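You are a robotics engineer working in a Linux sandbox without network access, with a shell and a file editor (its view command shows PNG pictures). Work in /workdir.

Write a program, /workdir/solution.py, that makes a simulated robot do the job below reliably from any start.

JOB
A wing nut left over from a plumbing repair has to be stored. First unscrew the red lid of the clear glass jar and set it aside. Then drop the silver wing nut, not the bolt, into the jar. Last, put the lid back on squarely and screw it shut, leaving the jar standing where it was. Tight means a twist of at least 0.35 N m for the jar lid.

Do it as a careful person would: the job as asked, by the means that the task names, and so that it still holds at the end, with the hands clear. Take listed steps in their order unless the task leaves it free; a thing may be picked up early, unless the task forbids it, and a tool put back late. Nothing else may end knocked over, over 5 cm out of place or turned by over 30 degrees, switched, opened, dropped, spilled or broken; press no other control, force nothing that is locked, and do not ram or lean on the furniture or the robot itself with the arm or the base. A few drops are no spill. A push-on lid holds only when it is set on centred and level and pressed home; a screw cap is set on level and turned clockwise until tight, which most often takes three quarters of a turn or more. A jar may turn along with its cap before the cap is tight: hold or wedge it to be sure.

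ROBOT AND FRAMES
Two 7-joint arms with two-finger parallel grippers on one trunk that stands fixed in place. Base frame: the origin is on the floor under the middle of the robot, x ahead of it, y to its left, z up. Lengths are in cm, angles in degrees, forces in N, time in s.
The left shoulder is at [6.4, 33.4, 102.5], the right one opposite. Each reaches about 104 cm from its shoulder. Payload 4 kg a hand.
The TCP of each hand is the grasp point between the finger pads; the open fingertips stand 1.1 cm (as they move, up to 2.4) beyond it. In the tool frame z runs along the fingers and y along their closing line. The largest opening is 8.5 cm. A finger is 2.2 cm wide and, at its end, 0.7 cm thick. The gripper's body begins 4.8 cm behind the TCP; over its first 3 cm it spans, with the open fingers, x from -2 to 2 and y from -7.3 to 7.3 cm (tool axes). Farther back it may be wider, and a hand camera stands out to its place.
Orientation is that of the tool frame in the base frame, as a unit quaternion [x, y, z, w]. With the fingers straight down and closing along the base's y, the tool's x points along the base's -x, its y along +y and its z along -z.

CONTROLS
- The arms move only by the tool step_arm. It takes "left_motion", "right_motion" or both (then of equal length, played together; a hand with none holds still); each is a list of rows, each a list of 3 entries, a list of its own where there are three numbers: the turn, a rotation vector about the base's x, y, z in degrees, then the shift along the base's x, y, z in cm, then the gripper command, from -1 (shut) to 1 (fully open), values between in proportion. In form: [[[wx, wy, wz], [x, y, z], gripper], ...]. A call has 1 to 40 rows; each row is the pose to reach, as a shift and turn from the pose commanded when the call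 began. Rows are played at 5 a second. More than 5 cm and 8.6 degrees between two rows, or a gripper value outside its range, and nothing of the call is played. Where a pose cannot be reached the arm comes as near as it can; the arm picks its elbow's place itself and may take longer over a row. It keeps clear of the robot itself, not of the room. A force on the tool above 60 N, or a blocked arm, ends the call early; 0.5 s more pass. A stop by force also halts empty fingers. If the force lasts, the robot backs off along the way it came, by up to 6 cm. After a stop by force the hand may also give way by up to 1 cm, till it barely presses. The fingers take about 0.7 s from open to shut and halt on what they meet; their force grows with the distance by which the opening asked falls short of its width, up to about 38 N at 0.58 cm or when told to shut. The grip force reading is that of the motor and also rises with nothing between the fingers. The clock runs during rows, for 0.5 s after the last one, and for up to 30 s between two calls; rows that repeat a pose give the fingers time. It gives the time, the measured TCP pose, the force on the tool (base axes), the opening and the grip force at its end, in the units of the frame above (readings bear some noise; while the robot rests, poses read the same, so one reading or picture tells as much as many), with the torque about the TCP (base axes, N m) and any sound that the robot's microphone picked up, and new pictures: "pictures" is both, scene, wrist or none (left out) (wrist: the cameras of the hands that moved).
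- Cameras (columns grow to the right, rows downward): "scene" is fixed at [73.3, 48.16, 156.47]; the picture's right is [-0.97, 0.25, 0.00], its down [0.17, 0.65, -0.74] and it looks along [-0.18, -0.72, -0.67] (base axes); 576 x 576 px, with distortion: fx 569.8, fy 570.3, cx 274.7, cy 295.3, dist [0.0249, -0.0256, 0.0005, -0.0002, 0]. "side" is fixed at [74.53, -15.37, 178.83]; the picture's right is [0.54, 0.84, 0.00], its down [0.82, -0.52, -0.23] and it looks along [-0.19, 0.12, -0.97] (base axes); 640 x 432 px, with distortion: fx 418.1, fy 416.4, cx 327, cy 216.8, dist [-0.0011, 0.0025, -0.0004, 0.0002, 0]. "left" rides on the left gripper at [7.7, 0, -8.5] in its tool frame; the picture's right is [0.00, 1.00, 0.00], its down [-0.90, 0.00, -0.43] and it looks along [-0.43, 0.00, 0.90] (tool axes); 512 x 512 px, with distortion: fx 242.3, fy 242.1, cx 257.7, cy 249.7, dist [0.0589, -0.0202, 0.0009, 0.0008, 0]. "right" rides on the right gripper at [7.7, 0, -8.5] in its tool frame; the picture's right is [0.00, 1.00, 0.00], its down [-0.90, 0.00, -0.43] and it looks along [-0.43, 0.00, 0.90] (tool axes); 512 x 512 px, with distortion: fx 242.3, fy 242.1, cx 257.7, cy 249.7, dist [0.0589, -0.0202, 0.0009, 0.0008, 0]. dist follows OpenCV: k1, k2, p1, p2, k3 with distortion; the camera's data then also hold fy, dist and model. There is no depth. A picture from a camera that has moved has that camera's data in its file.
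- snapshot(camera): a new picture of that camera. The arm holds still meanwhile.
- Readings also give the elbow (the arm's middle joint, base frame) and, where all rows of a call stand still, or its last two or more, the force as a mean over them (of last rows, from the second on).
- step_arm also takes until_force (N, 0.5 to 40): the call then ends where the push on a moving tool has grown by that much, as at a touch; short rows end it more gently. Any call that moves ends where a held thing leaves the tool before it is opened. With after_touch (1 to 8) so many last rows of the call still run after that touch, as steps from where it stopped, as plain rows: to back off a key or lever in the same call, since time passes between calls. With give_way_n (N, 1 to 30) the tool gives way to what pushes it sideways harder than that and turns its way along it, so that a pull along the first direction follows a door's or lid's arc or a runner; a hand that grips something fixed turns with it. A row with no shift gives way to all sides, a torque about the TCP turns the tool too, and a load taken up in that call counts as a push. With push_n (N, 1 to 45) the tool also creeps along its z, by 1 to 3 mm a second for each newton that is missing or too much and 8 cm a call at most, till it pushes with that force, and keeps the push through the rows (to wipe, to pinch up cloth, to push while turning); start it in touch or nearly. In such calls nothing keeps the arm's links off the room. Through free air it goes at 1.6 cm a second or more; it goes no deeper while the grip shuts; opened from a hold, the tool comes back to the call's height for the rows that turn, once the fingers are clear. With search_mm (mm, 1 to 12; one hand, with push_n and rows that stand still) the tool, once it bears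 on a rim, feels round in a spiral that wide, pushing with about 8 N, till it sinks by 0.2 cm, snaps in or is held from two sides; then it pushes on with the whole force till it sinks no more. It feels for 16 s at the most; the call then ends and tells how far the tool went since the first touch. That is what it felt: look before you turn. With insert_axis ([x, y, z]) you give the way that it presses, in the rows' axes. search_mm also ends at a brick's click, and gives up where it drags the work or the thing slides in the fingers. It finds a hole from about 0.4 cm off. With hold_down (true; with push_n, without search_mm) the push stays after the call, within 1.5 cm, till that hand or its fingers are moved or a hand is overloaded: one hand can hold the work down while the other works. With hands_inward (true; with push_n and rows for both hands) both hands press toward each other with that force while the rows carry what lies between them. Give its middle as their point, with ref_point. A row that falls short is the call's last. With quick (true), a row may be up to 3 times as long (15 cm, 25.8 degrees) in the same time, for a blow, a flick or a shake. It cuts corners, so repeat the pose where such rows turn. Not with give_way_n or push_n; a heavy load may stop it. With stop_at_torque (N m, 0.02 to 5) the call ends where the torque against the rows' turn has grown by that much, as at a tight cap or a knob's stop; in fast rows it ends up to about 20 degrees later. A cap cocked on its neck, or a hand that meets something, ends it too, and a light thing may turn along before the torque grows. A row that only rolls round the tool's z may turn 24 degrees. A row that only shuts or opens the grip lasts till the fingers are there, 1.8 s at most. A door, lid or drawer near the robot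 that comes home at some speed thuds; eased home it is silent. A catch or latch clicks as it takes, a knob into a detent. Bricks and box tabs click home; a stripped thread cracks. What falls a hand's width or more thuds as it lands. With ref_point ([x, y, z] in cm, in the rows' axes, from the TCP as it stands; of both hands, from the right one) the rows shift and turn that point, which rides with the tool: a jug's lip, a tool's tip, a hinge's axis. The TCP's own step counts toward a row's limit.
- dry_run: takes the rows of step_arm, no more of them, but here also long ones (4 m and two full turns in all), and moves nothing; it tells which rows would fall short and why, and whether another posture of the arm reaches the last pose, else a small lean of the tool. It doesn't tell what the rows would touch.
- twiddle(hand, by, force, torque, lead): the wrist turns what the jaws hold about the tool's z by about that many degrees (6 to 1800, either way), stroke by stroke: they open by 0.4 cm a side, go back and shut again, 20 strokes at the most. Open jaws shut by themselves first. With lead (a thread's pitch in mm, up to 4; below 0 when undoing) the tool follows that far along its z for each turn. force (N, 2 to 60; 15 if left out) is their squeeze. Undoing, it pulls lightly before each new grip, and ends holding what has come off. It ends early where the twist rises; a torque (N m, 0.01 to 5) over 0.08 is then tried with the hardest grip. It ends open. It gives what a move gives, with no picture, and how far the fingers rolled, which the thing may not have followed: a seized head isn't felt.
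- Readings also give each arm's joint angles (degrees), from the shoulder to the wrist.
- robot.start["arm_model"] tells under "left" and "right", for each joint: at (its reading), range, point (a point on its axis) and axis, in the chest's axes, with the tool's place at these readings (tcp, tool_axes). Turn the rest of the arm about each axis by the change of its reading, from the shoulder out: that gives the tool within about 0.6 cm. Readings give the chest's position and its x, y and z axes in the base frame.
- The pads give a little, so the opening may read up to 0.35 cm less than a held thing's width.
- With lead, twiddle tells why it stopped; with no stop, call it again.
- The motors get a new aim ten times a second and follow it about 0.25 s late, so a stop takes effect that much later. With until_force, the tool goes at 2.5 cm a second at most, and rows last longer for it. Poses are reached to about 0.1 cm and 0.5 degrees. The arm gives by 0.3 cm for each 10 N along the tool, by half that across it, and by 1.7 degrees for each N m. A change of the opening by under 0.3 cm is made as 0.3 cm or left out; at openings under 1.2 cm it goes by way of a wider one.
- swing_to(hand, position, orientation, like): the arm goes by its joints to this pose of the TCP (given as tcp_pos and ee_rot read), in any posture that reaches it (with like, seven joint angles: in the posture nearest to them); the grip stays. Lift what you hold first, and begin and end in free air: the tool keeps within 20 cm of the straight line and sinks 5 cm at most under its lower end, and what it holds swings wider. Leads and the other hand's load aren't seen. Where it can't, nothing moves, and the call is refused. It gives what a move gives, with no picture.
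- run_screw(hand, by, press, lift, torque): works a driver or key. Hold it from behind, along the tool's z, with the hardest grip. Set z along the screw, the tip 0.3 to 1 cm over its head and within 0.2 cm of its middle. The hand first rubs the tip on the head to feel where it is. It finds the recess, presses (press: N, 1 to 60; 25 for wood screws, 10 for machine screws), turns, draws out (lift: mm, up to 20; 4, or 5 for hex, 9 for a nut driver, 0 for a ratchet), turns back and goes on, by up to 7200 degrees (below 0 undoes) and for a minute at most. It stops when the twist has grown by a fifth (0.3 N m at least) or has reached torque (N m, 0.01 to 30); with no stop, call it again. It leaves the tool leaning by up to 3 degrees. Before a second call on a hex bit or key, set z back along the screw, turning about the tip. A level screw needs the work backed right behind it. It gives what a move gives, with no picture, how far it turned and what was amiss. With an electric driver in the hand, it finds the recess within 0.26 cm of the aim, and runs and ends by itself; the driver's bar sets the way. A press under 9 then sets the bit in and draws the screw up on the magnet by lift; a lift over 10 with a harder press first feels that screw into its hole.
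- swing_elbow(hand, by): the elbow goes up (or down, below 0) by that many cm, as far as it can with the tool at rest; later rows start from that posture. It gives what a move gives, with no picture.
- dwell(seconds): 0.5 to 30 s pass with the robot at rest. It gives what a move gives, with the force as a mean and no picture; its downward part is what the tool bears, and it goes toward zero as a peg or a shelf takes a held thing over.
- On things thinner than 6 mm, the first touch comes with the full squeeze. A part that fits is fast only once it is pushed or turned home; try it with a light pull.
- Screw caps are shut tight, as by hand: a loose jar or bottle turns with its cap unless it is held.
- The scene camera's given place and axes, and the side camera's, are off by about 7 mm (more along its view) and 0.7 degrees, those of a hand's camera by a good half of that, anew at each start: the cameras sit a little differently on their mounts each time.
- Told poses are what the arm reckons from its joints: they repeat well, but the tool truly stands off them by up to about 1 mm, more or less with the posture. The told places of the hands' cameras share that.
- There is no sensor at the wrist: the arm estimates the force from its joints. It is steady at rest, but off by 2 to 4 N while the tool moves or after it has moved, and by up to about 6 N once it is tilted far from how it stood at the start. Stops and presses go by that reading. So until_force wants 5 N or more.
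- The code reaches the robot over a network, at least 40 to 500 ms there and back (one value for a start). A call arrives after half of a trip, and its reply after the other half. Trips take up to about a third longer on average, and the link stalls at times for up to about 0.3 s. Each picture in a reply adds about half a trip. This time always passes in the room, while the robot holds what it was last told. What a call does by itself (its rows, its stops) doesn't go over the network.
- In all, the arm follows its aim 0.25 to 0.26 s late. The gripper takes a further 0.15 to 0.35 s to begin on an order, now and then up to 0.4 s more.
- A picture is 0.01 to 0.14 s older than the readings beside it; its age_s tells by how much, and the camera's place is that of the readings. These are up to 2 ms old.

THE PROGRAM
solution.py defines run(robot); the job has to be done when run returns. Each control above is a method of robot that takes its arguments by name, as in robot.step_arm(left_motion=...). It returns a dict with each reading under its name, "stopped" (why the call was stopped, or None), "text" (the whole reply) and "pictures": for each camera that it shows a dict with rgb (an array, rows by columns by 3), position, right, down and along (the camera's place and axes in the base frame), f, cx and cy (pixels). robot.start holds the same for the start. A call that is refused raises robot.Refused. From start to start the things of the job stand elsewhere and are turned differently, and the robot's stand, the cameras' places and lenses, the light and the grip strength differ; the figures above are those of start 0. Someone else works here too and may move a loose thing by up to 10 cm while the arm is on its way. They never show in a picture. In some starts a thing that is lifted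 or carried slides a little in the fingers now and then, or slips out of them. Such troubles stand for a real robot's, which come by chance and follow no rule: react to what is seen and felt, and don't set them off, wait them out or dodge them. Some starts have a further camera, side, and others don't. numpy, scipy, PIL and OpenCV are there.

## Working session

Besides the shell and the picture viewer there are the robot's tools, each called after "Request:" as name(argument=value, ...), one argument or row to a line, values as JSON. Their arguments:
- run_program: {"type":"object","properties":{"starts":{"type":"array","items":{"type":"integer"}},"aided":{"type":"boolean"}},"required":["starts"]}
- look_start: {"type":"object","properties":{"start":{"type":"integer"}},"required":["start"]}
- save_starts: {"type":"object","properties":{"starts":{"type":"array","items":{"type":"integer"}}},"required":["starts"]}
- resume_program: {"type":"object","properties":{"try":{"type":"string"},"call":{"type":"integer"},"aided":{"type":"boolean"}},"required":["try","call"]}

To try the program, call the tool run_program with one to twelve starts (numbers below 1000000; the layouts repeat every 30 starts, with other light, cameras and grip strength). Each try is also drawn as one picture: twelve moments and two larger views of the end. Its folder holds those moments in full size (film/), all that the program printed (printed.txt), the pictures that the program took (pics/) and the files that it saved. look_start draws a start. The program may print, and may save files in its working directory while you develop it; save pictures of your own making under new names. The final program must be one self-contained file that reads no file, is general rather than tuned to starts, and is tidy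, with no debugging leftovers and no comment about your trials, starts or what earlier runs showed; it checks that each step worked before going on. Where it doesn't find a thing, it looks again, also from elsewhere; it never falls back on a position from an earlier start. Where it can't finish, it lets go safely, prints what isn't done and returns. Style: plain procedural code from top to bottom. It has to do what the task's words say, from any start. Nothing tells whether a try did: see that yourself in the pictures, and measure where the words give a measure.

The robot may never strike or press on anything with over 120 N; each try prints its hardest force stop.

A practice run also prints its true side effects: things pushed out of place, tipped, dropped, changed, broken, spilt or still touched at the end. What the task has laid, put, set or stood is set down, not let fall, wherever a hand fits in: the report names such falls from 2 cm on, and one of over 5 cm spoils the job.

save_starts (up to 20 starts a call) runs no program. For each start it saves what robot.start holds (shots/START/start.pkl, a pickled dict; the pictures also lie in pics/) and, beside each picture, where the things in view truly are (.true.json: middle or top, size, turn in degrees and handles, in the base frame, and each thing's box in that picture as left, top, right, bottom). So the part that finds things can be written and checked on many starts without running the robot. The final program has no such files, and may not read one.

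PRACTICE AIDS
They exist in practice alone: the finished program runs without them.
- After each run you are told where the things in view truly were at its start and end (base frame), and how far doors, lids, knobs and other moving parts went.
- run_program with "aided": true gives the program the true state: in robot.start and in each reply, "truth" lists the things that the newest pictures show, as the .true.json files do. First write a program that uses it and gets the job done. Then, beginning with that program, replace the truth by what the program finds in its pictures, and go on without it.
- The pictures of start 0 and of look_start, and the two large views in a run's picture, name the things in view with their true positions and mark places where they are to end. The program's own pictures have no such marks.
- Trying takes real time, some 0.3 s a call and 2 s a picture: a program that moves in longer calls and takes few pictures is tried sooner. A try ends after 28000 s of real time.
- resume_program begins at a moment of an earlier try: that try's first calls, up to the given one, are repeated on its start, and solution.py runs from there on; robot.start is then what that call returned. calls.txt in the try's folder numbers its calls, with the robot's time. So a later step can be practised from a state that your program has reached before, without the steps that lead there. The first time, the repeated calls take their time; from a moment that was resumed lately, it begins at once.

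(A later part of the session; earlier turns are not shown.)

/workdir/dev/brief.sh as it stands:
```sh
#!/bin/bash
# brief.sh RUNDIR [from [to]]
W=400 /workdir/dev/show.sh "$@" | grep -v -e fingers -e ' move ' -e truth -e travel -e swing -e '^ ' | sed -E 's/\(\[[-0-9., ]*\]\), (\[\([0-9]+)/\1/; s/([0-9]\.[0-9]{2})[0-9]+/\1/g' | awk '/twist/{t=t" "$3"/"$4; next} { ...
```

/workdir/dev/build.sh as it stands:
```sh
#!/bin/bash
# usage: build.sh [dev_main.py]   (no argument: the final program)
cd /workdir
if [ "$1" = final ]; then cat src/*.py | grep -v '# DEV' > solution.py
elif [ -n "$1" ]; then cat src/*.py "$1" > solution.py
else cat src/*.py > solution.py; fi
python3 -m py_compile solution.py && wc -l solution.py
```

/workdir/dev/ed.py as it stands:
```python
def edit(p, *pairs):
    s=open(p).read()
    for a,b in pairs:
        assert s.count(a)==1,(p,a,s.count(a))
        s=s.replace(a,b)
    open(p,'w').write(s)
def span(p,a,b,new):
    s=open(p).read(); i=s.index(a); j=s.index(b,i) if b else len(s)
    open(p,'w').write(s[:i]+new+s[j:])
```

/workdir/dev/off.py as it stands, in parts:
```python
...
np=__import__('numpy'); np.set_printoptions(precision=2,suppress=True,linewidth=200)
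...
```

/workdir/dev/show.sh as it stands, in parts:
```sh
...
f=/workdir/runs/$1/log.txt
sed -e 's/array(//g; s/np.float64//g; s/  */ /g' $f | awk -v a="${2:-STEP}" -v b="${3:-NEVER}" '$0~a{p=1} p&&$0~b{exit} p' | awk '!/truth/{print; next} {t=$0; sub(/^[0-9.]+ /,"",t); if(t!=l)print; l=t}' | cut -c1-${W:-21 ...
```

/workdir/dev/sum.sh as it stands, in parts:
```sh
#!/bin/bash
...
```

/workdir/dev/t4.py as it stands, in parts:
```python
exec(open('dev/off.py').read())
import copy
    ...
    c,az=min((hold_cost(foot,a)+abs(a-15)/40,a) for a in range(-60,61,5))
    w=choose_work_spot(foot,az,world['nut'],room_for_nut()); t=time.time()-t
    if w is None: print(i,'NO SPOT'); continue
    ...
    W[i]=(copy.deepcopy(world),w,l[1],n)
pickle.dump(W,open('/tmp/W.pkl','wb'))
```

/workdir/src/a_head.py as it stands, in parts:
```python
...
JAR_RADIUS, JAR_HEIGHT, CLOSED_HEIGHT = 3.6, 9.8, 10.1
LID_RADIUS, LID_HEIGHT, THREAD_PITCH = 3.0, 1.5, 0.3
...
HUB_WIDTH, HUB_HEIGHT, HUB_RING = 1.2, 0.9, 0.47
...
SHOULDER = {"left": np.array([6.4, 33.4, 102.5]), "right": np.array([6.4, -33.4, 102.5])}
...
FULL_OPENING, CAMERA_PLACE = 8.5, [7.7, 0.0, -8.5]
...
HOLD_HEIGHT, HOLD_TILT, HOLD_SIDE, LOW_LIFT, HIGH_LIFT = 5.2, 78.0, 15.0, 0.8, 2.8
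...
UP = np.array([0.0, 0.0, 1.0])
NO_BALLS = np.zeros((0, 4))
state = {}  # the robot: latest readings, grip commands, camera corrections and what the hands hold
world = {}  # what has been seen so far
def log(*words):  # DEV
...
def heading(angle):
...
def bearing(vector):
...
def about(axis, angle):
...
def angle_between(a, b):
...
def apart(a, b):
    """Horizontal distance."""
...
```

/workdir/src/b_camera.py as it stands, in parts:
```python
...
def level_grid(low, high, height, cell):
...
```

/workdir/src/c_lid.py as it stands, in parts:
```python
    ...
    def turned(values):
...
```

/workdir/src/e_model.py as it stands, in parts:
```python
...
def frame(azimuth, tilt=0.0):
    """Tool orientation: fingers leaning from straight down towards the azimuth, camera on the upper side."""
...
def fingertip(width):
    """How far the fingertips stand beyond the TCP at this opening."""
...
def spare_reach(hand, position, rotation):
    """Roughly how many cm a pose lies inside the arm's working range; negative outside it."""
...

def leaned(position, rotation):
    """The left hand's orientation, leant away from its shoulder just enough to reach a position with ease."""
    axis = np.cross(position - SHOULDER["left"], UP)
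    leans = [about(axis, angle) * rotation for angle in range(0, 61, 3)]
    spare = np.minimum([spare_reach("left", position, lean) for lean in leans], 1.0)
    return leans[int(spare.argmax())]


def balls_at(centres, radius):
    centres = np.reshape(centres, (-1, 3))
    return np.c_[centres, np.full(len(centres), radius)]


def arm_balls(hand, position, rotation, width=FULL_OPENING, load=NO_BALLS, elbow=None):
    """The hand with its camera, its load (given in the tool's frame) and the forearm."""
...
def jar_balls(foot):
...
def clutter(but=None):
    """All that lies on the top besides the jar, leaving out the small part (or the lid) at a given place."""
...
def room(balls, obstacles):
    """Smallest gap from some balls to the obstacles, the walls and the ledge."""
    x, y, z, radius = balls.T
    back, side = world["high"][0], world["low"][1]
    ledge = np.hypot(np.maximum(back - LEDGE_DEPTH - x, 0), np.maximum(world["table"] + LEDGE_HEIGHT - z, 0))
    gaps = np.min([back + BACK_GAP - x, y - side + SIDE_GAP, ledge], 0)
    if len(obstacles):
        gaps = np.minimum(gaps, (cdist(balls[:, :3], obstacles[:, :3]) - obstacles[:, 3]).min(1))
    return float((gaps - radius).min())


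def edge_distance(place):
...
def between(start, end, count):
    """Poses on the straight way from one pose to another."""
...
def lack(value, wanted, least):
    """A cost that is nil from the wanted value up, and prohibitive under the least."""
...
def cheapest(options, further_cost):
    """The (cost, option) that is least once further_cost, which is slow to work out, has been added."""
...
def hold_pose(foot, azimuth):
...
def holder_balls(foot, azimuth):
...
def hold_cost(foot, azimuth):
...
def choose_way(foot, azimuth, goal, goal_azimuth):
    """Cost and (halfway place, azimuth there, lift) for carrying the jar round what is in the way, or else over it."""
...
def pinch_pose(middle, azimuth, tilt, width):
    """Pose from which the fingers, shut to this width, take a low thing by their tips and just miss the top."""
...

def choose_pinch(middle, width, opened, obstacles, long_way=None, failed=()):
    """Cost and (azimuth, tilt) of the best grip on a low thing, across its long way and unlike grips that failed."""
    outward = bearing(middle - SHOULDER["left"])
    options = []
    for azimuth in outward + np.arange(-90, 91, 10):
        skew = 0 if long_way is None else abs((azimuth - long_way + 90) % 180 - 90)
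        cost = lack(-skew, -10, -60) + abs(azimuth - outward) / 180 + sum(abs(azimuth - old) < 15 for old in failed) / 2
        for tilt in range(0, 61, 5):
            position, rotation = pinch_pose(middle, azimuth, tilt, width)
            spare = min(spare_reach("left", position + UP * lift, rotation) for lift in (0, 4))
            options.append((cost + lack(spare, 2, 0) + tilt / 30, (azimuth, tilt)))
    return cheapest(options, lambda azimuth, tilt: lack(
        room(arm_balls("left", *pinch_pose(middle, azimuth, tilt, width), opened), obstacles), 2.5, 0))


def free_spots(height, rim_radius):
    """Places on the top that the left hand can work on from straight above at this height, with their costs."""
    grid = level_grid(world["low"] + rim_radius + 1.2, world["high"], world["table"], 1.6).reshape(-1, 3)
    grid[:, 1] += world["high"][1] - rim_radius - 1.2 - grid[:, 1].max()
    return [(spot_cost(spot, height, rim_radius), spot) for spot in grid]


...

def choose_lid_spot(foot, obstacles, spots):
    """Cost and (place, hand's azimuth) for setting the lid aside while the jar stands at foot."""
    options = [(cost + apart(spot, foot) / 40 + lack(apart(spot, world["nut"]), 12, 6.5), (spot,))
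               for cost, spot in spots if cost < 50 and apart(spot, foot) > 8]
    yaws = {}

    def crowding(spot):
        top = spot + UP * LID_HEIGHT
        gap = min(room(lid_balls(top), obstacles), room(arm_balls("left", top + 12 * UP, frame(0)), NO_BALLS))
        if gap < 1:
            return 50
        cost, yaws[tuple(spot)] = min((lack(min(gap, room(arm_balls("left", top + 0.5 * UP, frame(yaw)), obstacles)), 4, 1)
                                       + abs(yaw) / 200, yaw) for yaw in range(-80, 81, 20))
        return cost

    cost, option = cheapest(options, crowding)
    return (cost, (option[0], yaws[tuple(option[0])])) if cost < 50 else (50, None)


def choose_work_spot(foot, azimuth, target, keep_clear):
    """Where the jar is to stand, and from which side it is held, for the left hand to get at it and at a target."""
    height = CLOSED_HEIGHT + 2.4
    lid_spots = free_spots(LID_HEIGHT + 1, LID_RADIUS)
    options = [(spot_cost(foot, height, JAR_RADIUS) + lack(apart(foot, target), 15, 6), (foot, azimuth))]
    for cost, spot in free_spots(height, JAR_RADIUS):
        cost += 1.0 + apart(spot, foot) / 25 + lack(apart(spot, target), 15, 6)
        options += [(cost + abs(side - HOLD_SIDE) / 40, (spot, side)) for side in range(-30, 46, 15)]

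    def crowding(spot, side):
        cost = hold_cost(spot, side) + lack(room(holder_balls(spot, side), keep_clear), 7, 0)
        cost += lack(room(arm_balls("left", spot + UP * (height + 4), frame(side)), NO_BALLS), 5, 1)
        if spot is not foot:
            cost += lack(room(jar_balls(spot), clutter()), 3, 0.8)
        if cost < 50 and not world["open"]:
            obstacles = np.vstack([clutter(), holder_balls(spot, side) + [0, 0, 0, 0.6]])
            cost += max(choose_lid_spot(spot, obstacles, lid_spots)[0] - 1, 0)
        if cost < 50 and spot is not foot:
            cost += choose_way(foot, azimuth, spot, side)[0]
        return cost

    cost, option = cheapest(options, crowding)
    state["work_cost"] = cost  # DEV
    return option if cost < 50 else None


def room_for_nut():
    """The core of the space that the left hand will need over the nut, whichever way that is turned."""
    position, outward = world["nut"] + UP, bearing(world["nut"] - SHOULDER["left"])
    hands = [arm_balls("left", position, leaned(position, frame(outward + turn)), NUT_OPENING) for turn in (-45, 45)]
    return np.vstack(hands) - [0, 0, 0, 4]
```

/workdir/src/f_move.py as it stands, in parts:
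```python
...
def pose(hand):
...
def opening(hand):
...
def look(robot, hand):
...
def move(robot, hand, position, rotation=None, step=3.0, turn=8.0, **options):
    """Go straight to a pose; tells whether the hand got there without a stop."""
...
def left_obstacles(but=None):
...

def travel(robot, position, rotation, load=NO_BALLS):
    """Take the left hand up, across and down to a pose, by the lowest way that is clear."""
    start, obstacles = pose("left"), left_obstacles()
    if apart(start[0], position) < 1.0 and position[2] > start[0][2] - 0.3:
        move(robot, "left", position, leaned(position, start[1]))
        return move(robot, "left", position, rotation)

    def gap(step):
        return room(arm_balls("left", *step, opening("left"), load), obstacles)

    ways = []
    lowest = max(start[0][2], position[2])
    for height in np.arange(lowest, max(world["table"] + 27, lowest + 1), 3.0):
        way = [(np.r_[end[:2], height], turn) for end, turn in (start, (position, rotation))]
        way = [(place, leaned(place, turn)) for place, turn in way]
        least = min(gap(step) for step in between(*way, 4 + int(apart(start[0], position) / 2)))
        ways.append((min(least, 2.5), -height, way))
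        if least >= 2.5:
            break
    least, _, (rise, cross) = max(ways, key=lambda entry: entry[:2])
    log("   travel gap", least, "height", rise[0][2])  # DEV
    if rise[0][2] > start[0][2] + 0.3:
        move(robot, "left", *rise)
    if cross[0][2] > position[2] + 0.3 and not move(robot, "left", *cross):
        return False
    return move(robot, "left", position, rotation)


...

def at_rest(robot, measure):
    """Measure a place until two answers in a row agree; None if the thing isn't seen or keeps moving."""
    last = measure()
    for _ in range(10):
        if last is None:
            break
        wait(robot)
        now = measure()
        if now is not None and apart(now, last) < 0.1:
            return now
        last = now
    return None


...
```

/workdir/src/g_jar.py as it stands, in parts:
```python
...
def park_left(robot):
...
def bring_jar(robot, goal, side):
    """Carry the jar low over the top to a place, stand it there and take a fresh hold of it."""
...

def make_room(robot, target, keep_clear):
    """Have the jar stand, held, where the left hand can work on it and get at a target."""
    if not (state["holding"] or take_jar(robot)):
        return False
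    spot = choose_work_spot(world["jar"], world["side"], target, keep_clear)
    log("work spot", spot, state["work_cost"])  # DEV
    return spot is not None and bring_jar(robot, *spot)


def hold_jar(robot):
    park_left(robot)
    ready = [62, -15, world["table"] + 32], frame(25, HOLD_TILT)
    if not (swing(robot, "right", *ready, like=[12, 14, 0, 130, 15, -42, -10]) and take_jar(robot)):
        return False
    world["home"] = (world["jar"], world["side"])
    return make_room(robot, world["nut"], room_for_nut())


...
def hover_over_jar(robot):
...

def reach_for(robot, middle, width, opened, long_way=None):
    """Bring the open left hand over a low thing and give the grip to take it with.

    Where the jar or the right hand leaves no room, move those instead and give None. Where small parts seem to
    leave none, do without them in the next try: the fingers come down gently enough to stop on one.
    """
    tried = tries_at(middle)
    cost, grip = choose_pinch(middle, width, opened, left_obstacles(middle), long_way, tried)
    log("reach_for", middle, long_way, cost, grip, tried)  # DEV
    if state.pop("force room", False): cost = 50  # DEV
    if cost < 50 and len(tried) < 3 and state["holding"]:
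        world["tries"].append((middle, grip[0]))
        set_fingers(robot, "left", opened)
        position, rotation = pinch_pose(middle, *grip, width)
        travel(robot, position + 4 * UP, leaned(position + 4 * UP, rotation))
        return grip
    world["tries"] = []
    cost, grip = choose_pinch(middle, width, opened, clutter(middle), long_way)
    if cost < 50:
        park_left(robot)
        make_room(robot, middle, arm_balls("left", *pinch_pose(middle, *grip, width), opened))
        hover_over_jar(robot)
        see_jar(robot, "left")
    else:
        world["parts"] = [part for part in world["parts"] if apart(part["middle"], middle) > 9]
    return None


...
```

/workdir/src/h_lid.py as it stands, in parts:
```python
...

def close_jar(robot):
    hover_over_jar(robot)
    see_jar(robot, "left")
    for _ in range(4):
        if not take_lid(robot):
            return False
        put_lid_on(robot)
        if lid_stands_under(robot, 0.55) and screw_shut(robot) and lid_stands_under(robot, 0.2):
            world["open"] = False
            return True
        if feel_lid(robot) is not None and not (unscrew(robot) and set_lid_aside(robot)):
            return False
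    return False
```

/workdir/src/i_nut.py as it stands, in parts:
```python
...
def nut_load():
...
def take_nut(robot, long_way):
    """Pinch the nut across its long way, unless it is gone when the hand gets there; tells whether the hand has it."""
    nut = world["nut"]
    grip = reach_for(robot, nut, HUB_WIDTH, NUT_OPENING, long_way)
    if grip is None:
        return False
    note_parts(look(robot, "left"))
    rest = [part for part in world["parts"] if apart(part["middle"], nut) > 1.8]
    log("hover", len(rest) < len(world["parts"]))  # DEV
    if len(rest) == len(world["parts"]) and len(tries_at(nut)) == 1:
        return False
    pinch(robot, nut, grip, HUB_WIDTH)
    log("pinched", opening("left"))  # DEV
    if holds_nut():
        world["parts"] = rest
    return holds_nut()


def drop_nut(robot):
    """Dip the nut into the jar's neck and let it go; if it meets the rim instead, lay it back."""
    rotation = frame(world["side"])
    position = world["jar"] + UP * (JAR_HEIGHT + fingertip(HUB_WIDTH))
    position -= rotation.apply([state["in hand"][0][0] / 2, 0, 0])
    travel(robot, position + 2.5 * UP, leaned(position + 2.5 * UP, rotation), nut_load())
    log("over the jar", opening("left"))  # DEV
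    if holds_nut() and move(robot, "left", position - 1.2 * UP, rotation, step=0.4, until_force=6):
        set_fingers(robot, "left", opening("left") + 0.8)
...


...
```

```bash
cd /workdir; python3 - <<'E'
exec(open('dev/ed.py').read())
span('src/e_model.py','def leaned(','def balls_at','''def tipped(position, rotation, angle):
    """An orientation of the left hand with its fingers tipped away from the shoulder."""
    return about(np.cross(position - SHOULDER["left"], UP), angle) * rotation


def leaned(position, rotation):
    """The left hand's orientation, tipped just enough to reach a position with ease and to stay off the ledge."""
    best = (-np.inf, rotation)
    for angle in range(0, 61, 3):
        lean = tipped(position, rotation, angle)
        ease = min(spare_reach("left", position, lean), room(arm_balls("left", position, lean), NO_BALLS))
        if ease >= 1.0:
            return lean
        best = max(best, (ease, lean), key=lambda entry: entry[0])
    return best[1]


''')
edit('src/e_model.py',
('''    x, y, z, radius = balls.T
''','''    x, y, z, radius = balls.T
'''))
span('src/e_model.py','def free_spots(','def choose_lid_spot','''def free_spots(height, rim_radius, lean=0):
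    """Places on the top with their costs, for the left hand to work on at this height and tipped by no more."""
    grid = level_grid(world["low"] + rim_radius + 1.2, world["high"], world["table"], 1.6).reshape(-1, 3)
    grid[:, 1] += world["high"][1] - rim_radius - 1.2 - grid[:, 1].max()
    return [(spot_cost(spot, height, rim_radius, lean), spot) for spot in grid]


def spot_cost(spot, height, rim_radius, lean):
    spare = spare_reach("left", spot + UP * height, tipped(spot, frame(0), lean))
    return lack(spare, 2.5, 0) + lack(edge_distance(spot) - rim_radius, 5, 1)


''')
span('src/e_model.py','def choose_work_spot(','def room_for_nut','''def choose_work_spot(foot, azimuth, target, keep_clear, lean):
    """Where the jar is to stand, and from which side it is held, for the left hand to get at it and at a target.

    Work on the lid takes an upright hand; to drop the nut in, the hand may lean.
    """
    height = CLOSED_HEIGHT + 2.4
    lid_spots = free_spots(LID_HEIGHT + 1, LID_RADIUS)
    options = [(spot_cost(foot, height, JAR_RADIUS, lean) + lack(apart(foot, target), 15, 6), (foot, azimuth))]
    for cost, spot in free_spots(height, JAR_RADIUS, lean):
        cost += 1.0 + apart(spot, foot) / 25 + lack(apart(spot, target), 15, 6)
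        options += [(cost + abs(side - HOLD_SIDE) / 40, (spot, side)) for side in range(-30, 46, 15)]

    def crowding(spot, side):
        cost = hold_cost(spot, side) + lack(room(holder_balls(spot, side), keep_clear), 7, 0)
        above = spot + UP * (height + 4)
        cost += lack(room(arm_balls("left", above, tipped(above, frame(side), lean)), NO_BALLS), 5, 1)
        if spot is not foot:
            cost += lack(room(jar_balls(spot), clutter()), 3, 0.8)
        if cost < 50 and lean:
            dipped = arm_balls("left", *dip_pose(spot, side), HUB_WIDTH)
            cost += lack(room(dipped, arm_balls("right", *hold_pose(spot, side))), 1.5, 0)
        if cost < 50 and not world["open"]:
            obstacles = np.vstack([clutter(), holder_balls(spot, side) + [0, 0, 0, 0.6]])
            cost += max(choose_lid_spot(spot, obstacles, lid_spots)[0] - 1, 0)
        if cost < 50 and spot is not foot:
            cost += choose_way(foot, azimuth, spot, side)[0]
        return cost

    cost, option = cheapest(options, crowding)
    state["work_cost"] = cost  # DEV
    return option if cost < 50 else None


''')
edit('src/e_model.py',
('''def choose_pinch(''','''def dip_pose(foot, side, off_centre=0.0):
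    """Pose that has the left hand's shut fingertips, with the nut, just inside the jar's neck."""
    tips = foot + UP * (JAR_HEIGHT - 1.2)
    rotation = leaned(tips + 6 * UP, frame(side))
    return tips - rotation.apply([off_centre / 2, 0, fingertip(HUB_WIDTH)]), rotation


def choose_pinch('''))

span('src/f_move.py','def travel(','def at_rest','''def plan_travel(position, rotation, load=NO_BALLS):
    """Least gap on the left hand's way to above a pose, and the two ends of that way: the lowest one that is clear."""
    start, obstacles, ways = pose("left"), left_obstacles(), []
    lowest = max(start[0][2], position[2])
    for height in np.arange(lowest, max(world["table"] + 27, lowest + 1), 3.0):
        ends = [(np.r_[place[:2], height], turn) for place, turn in (start, (position, rotation))]
        ends = [(place, leaned(place, turn)) for place, turn in ends]
        steps = between(*ends, 4 + int(apart(start[0], position) / 2))
        gap = room(np.vstack([arm_balls("left", *step, opening("left"), load) for step in steps]), obstacles)
        if gap >= 2.5:
            return gap, ends
        ways.append((gap, ends))
    return max(ways, key=lambda way: round(way[0], 1))


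def travel(robot, position, rotation, load=NO_BALLS):
    """Take the left hand up, across and down to a pose."""
    start = pose("left")
    if apart(start[0], position) < 1.0 and position[2] > start[0][2] - 0.3:
        move(robot, "left", position, leaned(position, start[1]))
        return move(robot, "left", position, rotation)
    gap, (rise, cross) = plan_travel(position, rotation, load)
    log("   travel gap", gap, "height", rise[0][2])  # DEV
    if rise[0][2] > start[0][2] + 0.3:
        move(robot, "left", *rise)
    if cross[0][2] > position[2] + 0.3 and not move(robot, "left", *cross):
        return False
    return move(robot, "left", position, rotation)


def look_down_on(robot, place, height, turned=0):
    """Picture from the left camera straight above a place, with the TCP this high over the top and so far turned.

    Where there is no room for that, the picture is taken from where the hand is.
    """
    obstacles, outward = left_obstacles(), bearing(place - SHOULDER["left"])
    views = []
    for turn in range(-90, 91, 30):
        for tilt in range(15, 56, 10):
            for back, up in ((0, 0), (3, 0), (0, 6), (7, 6)):
                rotation = frame(outward + turn, tilt)
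                position = place - rotation.apply(CAMERA_PLACE) - back * heading(outward)
                position[2] = world["table"] + height + up
                cost = abs(tilt - 22) / 40 + abs(turn - turned) / 90 + back / 4 + up / 6
                views.append((cost + lack(spare_reach("left", position, rotation), 1.5, 0), (position, rotation)))
    cost, view = cheapest(views, lambda *view: lack(room(arm_balls("left", *view), obstacles), 4, 0.5))
    if cost < 50 and plan_travel(*view)[0] > 0:
        travel(robot, *view)
    else: log("no view", place, cost)  # DEV
    return look(robot, "left")


''')
edit('src/g_jar.py',
('''def make_room(robot, target, keep_clear):''','''def make_room(robot, target, keep_clear, lean=0):'''),
('''target, keep_clear)
    log("work spot"''','''target, keep_clear, lean)
    log("work spot"'''),
('''    return make_room(robot, world["nut"], room_for_nut())
''','''    placed = make_room(robot, world["nut"], room_for_nut())
    world["work"] = (world["jar"], world["side"])
    return placed
'''),
('''def reach_for(robot, middle, width, opened, long_way=None):''','''def reach_for(robot, middle, width, opened, long_way=None, lean=0):'''),
('''*pinch_pose(middle, *grip, width), opened))
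''','''*pinch_pose(middle, *grip, width), opened), lean)
'''))
edit('src/h_lid.py',
('''def close_jar(robot):
    hover_over_jar(robot)
''','''def close_jar(robot):
    if apart(world["jar"], world["work"][0]) > 1.0:
        park_left(robot)
        if not bring_jar(robot, *world["work"]):
            return False
    hover_over_jar(robot)
'''))
edit('src/i_nut.py',
('''NUT_OPENING, long_way)
''','''NUT_OPENING, long_way, lean=25)
'''),
('''    rotation = frame(world["side"])
    position = world["jar"] + UP * (JAR_HEIGHT + fingertip(HUB_WIDTH))
    position -= rotation.apply([state["in hand"][0][0] / 2, 0, 0])
    travel(robot, position + 2.5 * UP, leaned(position + 2.5 * UP, rotation), nut_load())
''','''    position, rotation = dip_pose(world["jar"], world["side"], state["in hand"][0][0])
    travel(robot, position + 3.7 * UP, rotation, nut_load())
'''),
('''move(robot, "left", position - 1.2 * UP, rotation, step=0.4, until_force=6)''','''move(robot, "left", position, rotation, step=0.4, until_force=6)'''))
E
sed -i 's/room_for_nut());/room_for_nut(),0);/' dev/t4.py
cat > dev/t9.py <<'E'
exec(open('dev/off.py').read())
import copy
W=pickle.load(open('/tmp/W.pkl','rb')); rng=np.random.default_rng(int(sys.argv[1]))
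tot=np.zeros(4,int)
for i in range(20):
  for k in range(4):
    w0,(foot,side),(ls,_),n=W[i]; world.clear(); world.update(copy.deepcopy(w0)); world.update(jar=foot,lid=ls+1.5*UP,open=True)
    while True:
        p=foot+rng.uniform(4.8,8)*heading(rng.uniform(0,360))+.9*UP; d=p-world['nut']
        if edge_distance(p)>2 and apart(p,ls)>4.5 and all(apart(p,q['middle'])>4 for q in world['parts'][1:2]): break
    part=world['parts'][0]; part['at']=part['at']+d; part['balls']=part['balls']+[*d,0]; world['nut']=p; lw=rng.uniform(0,180)
    A=choose_pinch(p,1.2,4.5,np.vstack([clutter(p),holder_balls(foot,side)]),lw)[0]
    tot[0]+=1
    if A<50: tot[1]+=1; continue
    c0,g=choose_pinch(p,1.2,4.5,clutter(p),lw); C=99; t=time.time(); sp=None
    if c0<50:
        sp=choose_work_spot(foot,side,p,arm_balls('left',*pinch_pose(p,*g,1.2),4.5),25)
        if sp: C=choose_pinch(p,1.2,4.5,np.vstack([clutter(p),holder_balls(*sp)]),lw)[0]
    tot[2]+=C<50; tot[3]+=c0<50; t=time.time()-t
    ln=sp and round(angle_between(dip_pose(*sp)[1].apply(UP),-UP))
    if C>=50 or t>8 or k==0: print(i,p[:2].round(0),'jar',foot[:2].round(0),'lid',ls[:2].round(0),f"free {c0:.1f} C {C:.1f} w{state['work_cost']:.1f}",sp and (sp[0][:2].round(0).tolist(),sp[1]),ln,f'{t:.0f}s',flush=True)
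print('n, A ok, C, free',tot)
E
(python3 dev/t9.py 1 > /tmp/o1 &  python3 dev/t9.py 2 > /tmp/o2; wait); cat /tmp/o1 /tmp/o2
```

```text
0 [72. -2.] jar [65.  0.] lid [65. 12.] free 0.7 C 0.7 w2.4 ([67.0, -19.0], 30) 24 1s
1 [61. 15.] jar [65. 12.] lid [66. -2.] free 0.3 C 0.3 w2.3 ([77.0, -6.0], 30) 24 2s
1 [65.  6.] jar [65. 12.] lid [66. -2.] free 0.4 C 0.4 w8.1 ([69.0, -12.0], 15) 18 11s
1 [64.  4.] jar [65. 12.] lid [66. -2.] free 0.3 C 0.4 w7.2 ([64.0, 13.0], 0) 0 10s
2 [71. -1.] jar [65.  2.] lid [73. 12.] free 0.5 C 0.5 w3.7 ([69.0, -17.0], 15) 24 3s
3 [ 60. -15.] jar [59. -9.] lid [68.  2.] free 4.3 C 4.3 w2.1 ([59.0, 6.0], 30) 0 3s
4 [62. -1.] jar [64.  5.] lid [66. 16.] free 0.0 C 0.0 w3.1 ([68.0, -15.0], 30) 21 3s
5 [70. -2.] jar [64. -3.] lid [73. 12.] free 0.4 C 0.4 w2.2 ([67.0, -17.0], 30) 21 0s
7 [64.  6.] jar [65. 12.] lid [66. -2.] free 0.2 C 0.2 w2.8 ([75.0, -9.0], 30) 24 3s
8 [72.  8.] jar [69. 13.] lid [70.  3.] free 3.6 C 3.6 w8.3 ([74.0, -9.0], 30) 24 5s
9 [67. -6.] jar [64. -1.] lid [71. 11.] free 0.6 C 0.6 w2.7 ([62.0, 15.0], 45) 0 1s
10 [73.  8.] jar [67. 10.] lid [66. -2.] free 0.5 C 0.5 w5.8 ([78.0, -4.0], 45) 27 8s
11 [70. 12.] jar [65. 15.] lid [65. -4.] free 0.1 C 0.1 w3.9 ([75.0, -7.0], 30) 24 5s
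12 [ 59. -11.] jar [57. -5.] lid [58. 11.] free 0.3 C 0.4 w3.1 ([63.0, 1.0], 15) 0 9s
12 [ 56. -13.] jar [57. -5.] lid [58. 11.] free 1.0 C 1.0 w2.8 ([63.0, 3.0], 15) 0 15s
13 [70. -1.] jar [65.  1.] lid [74. 19.] free 0.6 C 0.6 w2.5 ([67.0, -14.0], 30) 18 1s
16 [70.  0.] jar [64. -1.] lid [63. 16.] free 0.9 C 0.9 w2.1 ([64.0, -12.0], 0) 12 1s
18 [71.  9.] jar [67.  5.] lid [73. 16.] free 0.5 C 0.5 w1.8 ([69.0, -9.0], 15) 15 0s
19 [71.  1.] jar [65.  1.] lid [74. 17.] free 0.5 C 0.5 w2.1 ([69.0, -15.0], 30) 21 0s
n, A ok, C, free [80 26 54 54]
1 [67.  4.] jar [65. 12.] lid [66. -2.] free 0.6 C 1.3 w8.3 ([64.0, 13.0], -15) 0 10s
1 [69.  6.] jar [65. 12.] lid [66. -2.] free 4.1 C 4.1 w7.1 ([64.0, 13.0], 15) 0 11s
1 [70.  6.] jar [65. 12.] lid [66. -2.] free 3.5 C 3.5 w8.1 ([69.0, -12.0], 15) 18 10s
3 [ 59. -16.] jar [59. -9.] lid [68.  2.] free 54.5 C 99.0 w3.8 None None 0s
4 [57.  5.] jar [64.  5.] lid [66. 16.] free 0.1 C 0.1 w1.9 ([68.0, -12.0], 15) 18 1s
5 [66. -7.] jar [64. -3.] lid [73. 12.] free 0.6 C 0.8 w4.9 ([65.0, 7.0], 0) 0 2s
7 [62.  6.] jar [65. 12.] lid [66. -2.] free 0.0 C 0.0 w2.7 ([75.0, -9.0], 30) 24 3s
10 [73.  8.] jar [67. 10.] lid [66. -2.] free 0.3 C 0.3 w5.5 ([80.0, -3.0], 45) 27 8s
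10 [74.  9.] jar [67. 10.] lid [66. -2.] free 0.7 C 1.2 w6.4 ([64.0, 13.0], 15) 0 8s
10 [74.  8.] jar [67. 10.] lid [66. -2.] free 0.6 C 0.7 w6.3 ([64.0, 13.0], 15) 0 8s
11 [63.  9.] jar [65. 15.] lid [65. -4.] free 0.3 C 0.3 w2.7 ([73.0, -9.0], 30) 24 2s
12 [ 56. -12.] jar [57. -5.] lid [58. 11.] free 2.8 C 2.8 w3.4 ([63.0, 25.0], 0) 0 17s
14 [65. -5.] jar [65.  2.] lid [63. 19.] free 0.6 C 0.6 w2.5 ([72.0, 10.0], 15) 6 1s
17 [65.  6.] jar [65. 12.] lid [66.  1.] free 4.5 C 4.5 w3.0 ([75.0, -9.0], 30) 24 4s
19 [71. -1.] jar [65.  1.] lid [74. 17.] free 0.6 C 0.6 w2.7 ([67.0, -15.0], 30) 21 1s
n, A ok, C, free [80 30 49 49]
```

```bash
cd /workdir; cat > dev/m_force.py <<'E'


def HOOK(robot, index):
    global choose_work_spot
    rng = np.random.default_rng(int(abs(robot.start["left_tcp_pos"][0]) * 100))
    if index == 1:
        while True:
            p = world["jar"] + rng.uniform(7, 10) * heading(rng.uniform(0, 360))
            if edge_distance(p) > 4: break
        log("fake jar", p - world["jar"]); world["jar"] = p
    if index == 4:
        state["force room"] = True
        plain = choose_work_spot
        def choose_work_spot(foot, azimuth, target, keep_clear, lean):
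            return plain(foot, azimuth, target, np.vstack([keep_clear, [[*(foot + UP * 4), 1.5]]]), lean) or plain(foot, azimuth, target, keep_clear, lean)
E
bash dev/build.sh dev/m_force.py
```

```text
1505 solution.py
```

Request:
run_program(
  starts=[41,47,38,42,37],
  aided=true,
)

```text
start 41: the program crashed; ended at 11 s after 3 calls; force stops 0; side effects: none; picture: runs/022_start41/film.png
truly, at the start (base frame, cm): glass jar middle [92.2, -20.1, 84.9], turned -97.0 degrees; wing nut middle [72.6, 5.2, 81.0], turned 38.0 degrees; parts jar top [92.2, -20.1, 80.4], turned -97.0 degrees
truly, at the end (base frame, cm): glass jar middle [92.2, -20.1, 84.9], turned -97.0 degrees; wing nut middle [72.6, 5.2, 81.0], turned 38.0 degrees; parts jar top [92.2, -20.1, 80.4], turned -97.0 degrees; bolt middle [80.0, 1.8, 80.9], turned -90.0 degrees
Traceback (most recent call last):
  File "solution.py", line 1486, in run
    if not attempt(step, robot):
           ~~~~~~~^^^^^^^^^^^^^
  File "solution.py", line 1468, in attempt
    return step(robot)
  File "solution.py", line 852, in survey
    move(robot, "left", position, leaned(position, frame(-5, 30)))
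                                  ~~~~~~^^^^^^^^^^^^^^^^^^^^^^^^^
  File "solution.py", line 461, in leaned
    ease = min(spare_reach("left", position, lean), room(arm_balls("left", position, lean), NO_BALLS))
                                                    ~~~~^^^^^^^^^^^^^^^^^^^^^^^^^^^^^^^^^^^^^^^^^^^^^
  File "solution.py", line 505, in room
    back, side = world["high"][0], world["low"][1]
                 ~~~~~^^^^^^^^
KeyError: 'high'

start 47: the program crashed; ended at 11 s after 3 calls; force stops 0; side effects: none; picture: runs/022_start47/film.png
truly, at the start (base frame, cm): glass jar middle [63.9, -24.4, 84.9], turned -84.0 degrees; wing nut middle [71.3, -5.4, 81.0], turned 48.0 degrees; parts jar top [63.9, -24.4, 80.4], turned -84.0 degrees; jar lid middle [63.9, -24.4, 89.4], turned -84.0 degrees
truly, at the end (base frame, cm): glass jar middle [63.9, -24.4, 84.9], turned -84.0 degrees; wing nut middle [71.3, -5.4, 81.0], turned 48.0 degrees; parts jar top [63.9, -24.4, 80.4], turned -84.0 degrees; jar lid middle [63.9, -24.4, 89.4], turned -84.0 degrees; bolt middle [80.0, 5.1, 80.9], turned -90.0 degrees
Traceback (most recent call last):
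  File "solution.py", line 1486, in run
    if not attempt(step, robot):
           ~~~~~~~^^^^^^^^^^^^^
  File "solution.py", line 1468, in attempt
    return step(robot)
  File "solution.py", line 852, in survey
    move(robot, "left", position, leaned(position, frame(-5, 30)))
                                  ~~~~~~^^^^^^^^^^^^^^^^^^^^^^^^^
  File "solution.py", line 461, in leaned
    ease = min(spare_reach("left", position, lean), room(arm_balls("left", position, lean), NO_BALLS))
                                                    ~~~~^^^^^^^^^^^^^^^^^^^^^^^^^^^^^^^^^^^^^^^^^^^^^
  File "solution.py", line 505, in room
    back, side = world["high"][0], world["low"][1]
                 ~~~~~^^^^^^^^
KeyError: 'high'

start 38: the program crashed; ended at 12 s after 3 calls; force stops 0; side effects: none; picture: runs/022_start38/film.png
truly, at the start (base frame, cm): glass jar middle [71.9, -15.7, 84.9], turned -130.0 degrees; wing nut middle [74.6, -6.0, 81.0], turned 49.0 degrees; parts jar top [71.9, -15.7, 80.4], turned -130.0 degrees; jar lid middle [71.9, -15.7, 89.4], turned -130.0 degrees
truly, at the end (base frame, cm): glass jar middle [71.9, -15.7, 84.9], turned -130.0 degrees; wing nut middle [74.6, -6.0, 81.0], turned 49.0 degrees; parts jar top [71.9, -15.7, 80.4], turned -130.0 degrees; jar lid middle [71.9, -15.7, 89.4], turned -130.0 degrees; bolt middle [80.1, 9.0, 80.9], turned -90.0 degrees
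Traceback (most recent call last):
  File "solution.py", line 1486, in run
    if not attempt(step, robot):
           ~~~~~~~^^^^^^^^^^^^^
  File "solution.py", line 1468, in attempt
    return step(robot)
  File "solution.py", line 852, in survey
    move(robot, "left", position, leaned(position, frame(-5, 30)))
                                  ~~~~~~^^^^^^^^^^^^^^^^^^^^^^^^^
  File "solution.py", line 461, in leaned
    ease = min(spare_reach("left", position, lean), room(arm_balls("left", position, lean), NO_BALLS))
                                                    ~~~~^^^^^^^^^^^^^^^^^^^^^^^^^^^^^^^^^^^^^^^^^^^^^
  File "solution.py", line 505, in room
    back, side = world["high"][0], world["low"][1]
                 ~~~~~^^^^^^^^
KeyError: 'high'

start 42: the program crashed; ended at 11 s after 3 calls; force stops 0; side effects: none; picture: runs/022_start42/film.png
truly, at the start (base frame, cm): glass jar middle [57.3, -5.2, 84.9], turned 85.0 degrees; wing nut middle [70.7, 10.1, 81.0], turned -75.0 degrees; parts jar top [57.3, -5.2, 80.4], turned 85.0 degrees; jar lid middle [57.3, -5.2, 89.4], turned 85.0 degrees; hand brush middle [58.7, -20.0, 83.9], turned -5.0 degrees
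truly, at the end (base frame, cm): glass jar middle [57.3, -5.2, 84.9], turned 85.0 degrees; wing nut middle [70.7, 10.1, 81.0], turned -75.0 degrees; parts jar top [57.3, -5.2, 80.4], turned 85.0 degrees; jar lid middle [57.3, -5.2, 89.4], turned 85.0 degrees; hand brush middle [58.7, -20.0, 83.9], turned -5.0 degrees; bolt middle [77.8, 24.0, 80.9], turned -90.0 degrees
Traceback (most recent call last):
  File "solution.py", line 1486, in run
    if not attempt(step, robot):
           ~~~~~~~^^^^^^^^^^^^^
  File "solution.py", line 1468, in attempt
    return step(robot)
  File "solution.py", line 852, in survey
    move(robot, "left", position, leaned(position, frame(-5, 30)))
                                  ~~~~~~^^^^^^^^^^^^^^^^^^^^^^^^^
  File "solution.py", line 461, in leaned
    ease = min(spare_reach("left", position, lean), room(arm_balls("left", position, lean), NO_BALLS))
                                                    ~~~~^^^^^^^^^^^^^^^^^^^^^^^^^^^^^^^^^^^^^^^^^^^^^
  File "solution.py", line 505, in room
    back, side = world["high"][0], world["low"][1]
                 ~~~~~^^^^^^^^
KeyError: 'high'

start 37: the program crashed; ended at 11 s after 3 calls; force stops 0; side effects: none; picture: runs/022_start37/film.png
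truly, at the start (base frame, cm): glass jar middle [72.8, 2.4, 84.9], turned 139.0 degrees; wing nut middle [77.7, 12.4, 81.0], turned -156.0 degrees; parts jar top [72.8, 2.4, 80.4], turned 139.0 degrees
truly, at the end (base frame, cm): glass jar middle [72.8, 2.4, 84.9], turned 139.0 degrees; wing nut middle [77.7, 12.4, 81.0], turned -156.0 degrees; parts jar top [72.8, 2.4, 80.4], turned 139.0 degrees; jar lid middle [72.8, 2.4, 89.4], turned 139.0 degrees; bolt middle [85.7, 9.0, 80.9], turned -90.0 degrees
Traceback (most recent call last):
  File "solution.py", line 1486, in run
    if not attempt(step, robot):
           ~~~~~~~^^^^^^^^^^^^^
  File "solution.py", line 1468, in attempt
    return step(robot)
  File "solution.py", line 852, in survey
    move(robot, "left", position, leaned(position, frame(-5, 30)))
                                  ~~~~~~^^^^^^^^^^^^^^^^^^^^^^^^^
  File "solution.py", line 461, in leaned
    ease = min(spare_reach("left", position, lean), room(arm_balls("left", position, lean), NO_BALLS))
                                                    ~~~~^^^^^^^^^^^^^^^^^^^^^^^^^^^^^^^^^^^^^^^^^^^^^
  File "solution.py", line 505, in room
    back, side = world["high"][0], world["low"][1]
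                 ~~~~~^^^^^^^^
KeyError: 'high'
```

```bash
cd /workdir; dev/sum.sh 022; grep -h "work spot" runs/022*/log.txt | sed 's/array//; s/np.float64//' | cut -c1-90
```

```text
== 022_start37 KeyError: 'high'

== 022_start38 KeyError: 'high'

== 022_start41 KeyError: 'high'

== 022_start42 KeyError: 'high'

== 022_start47 KeyError: 'high'
```

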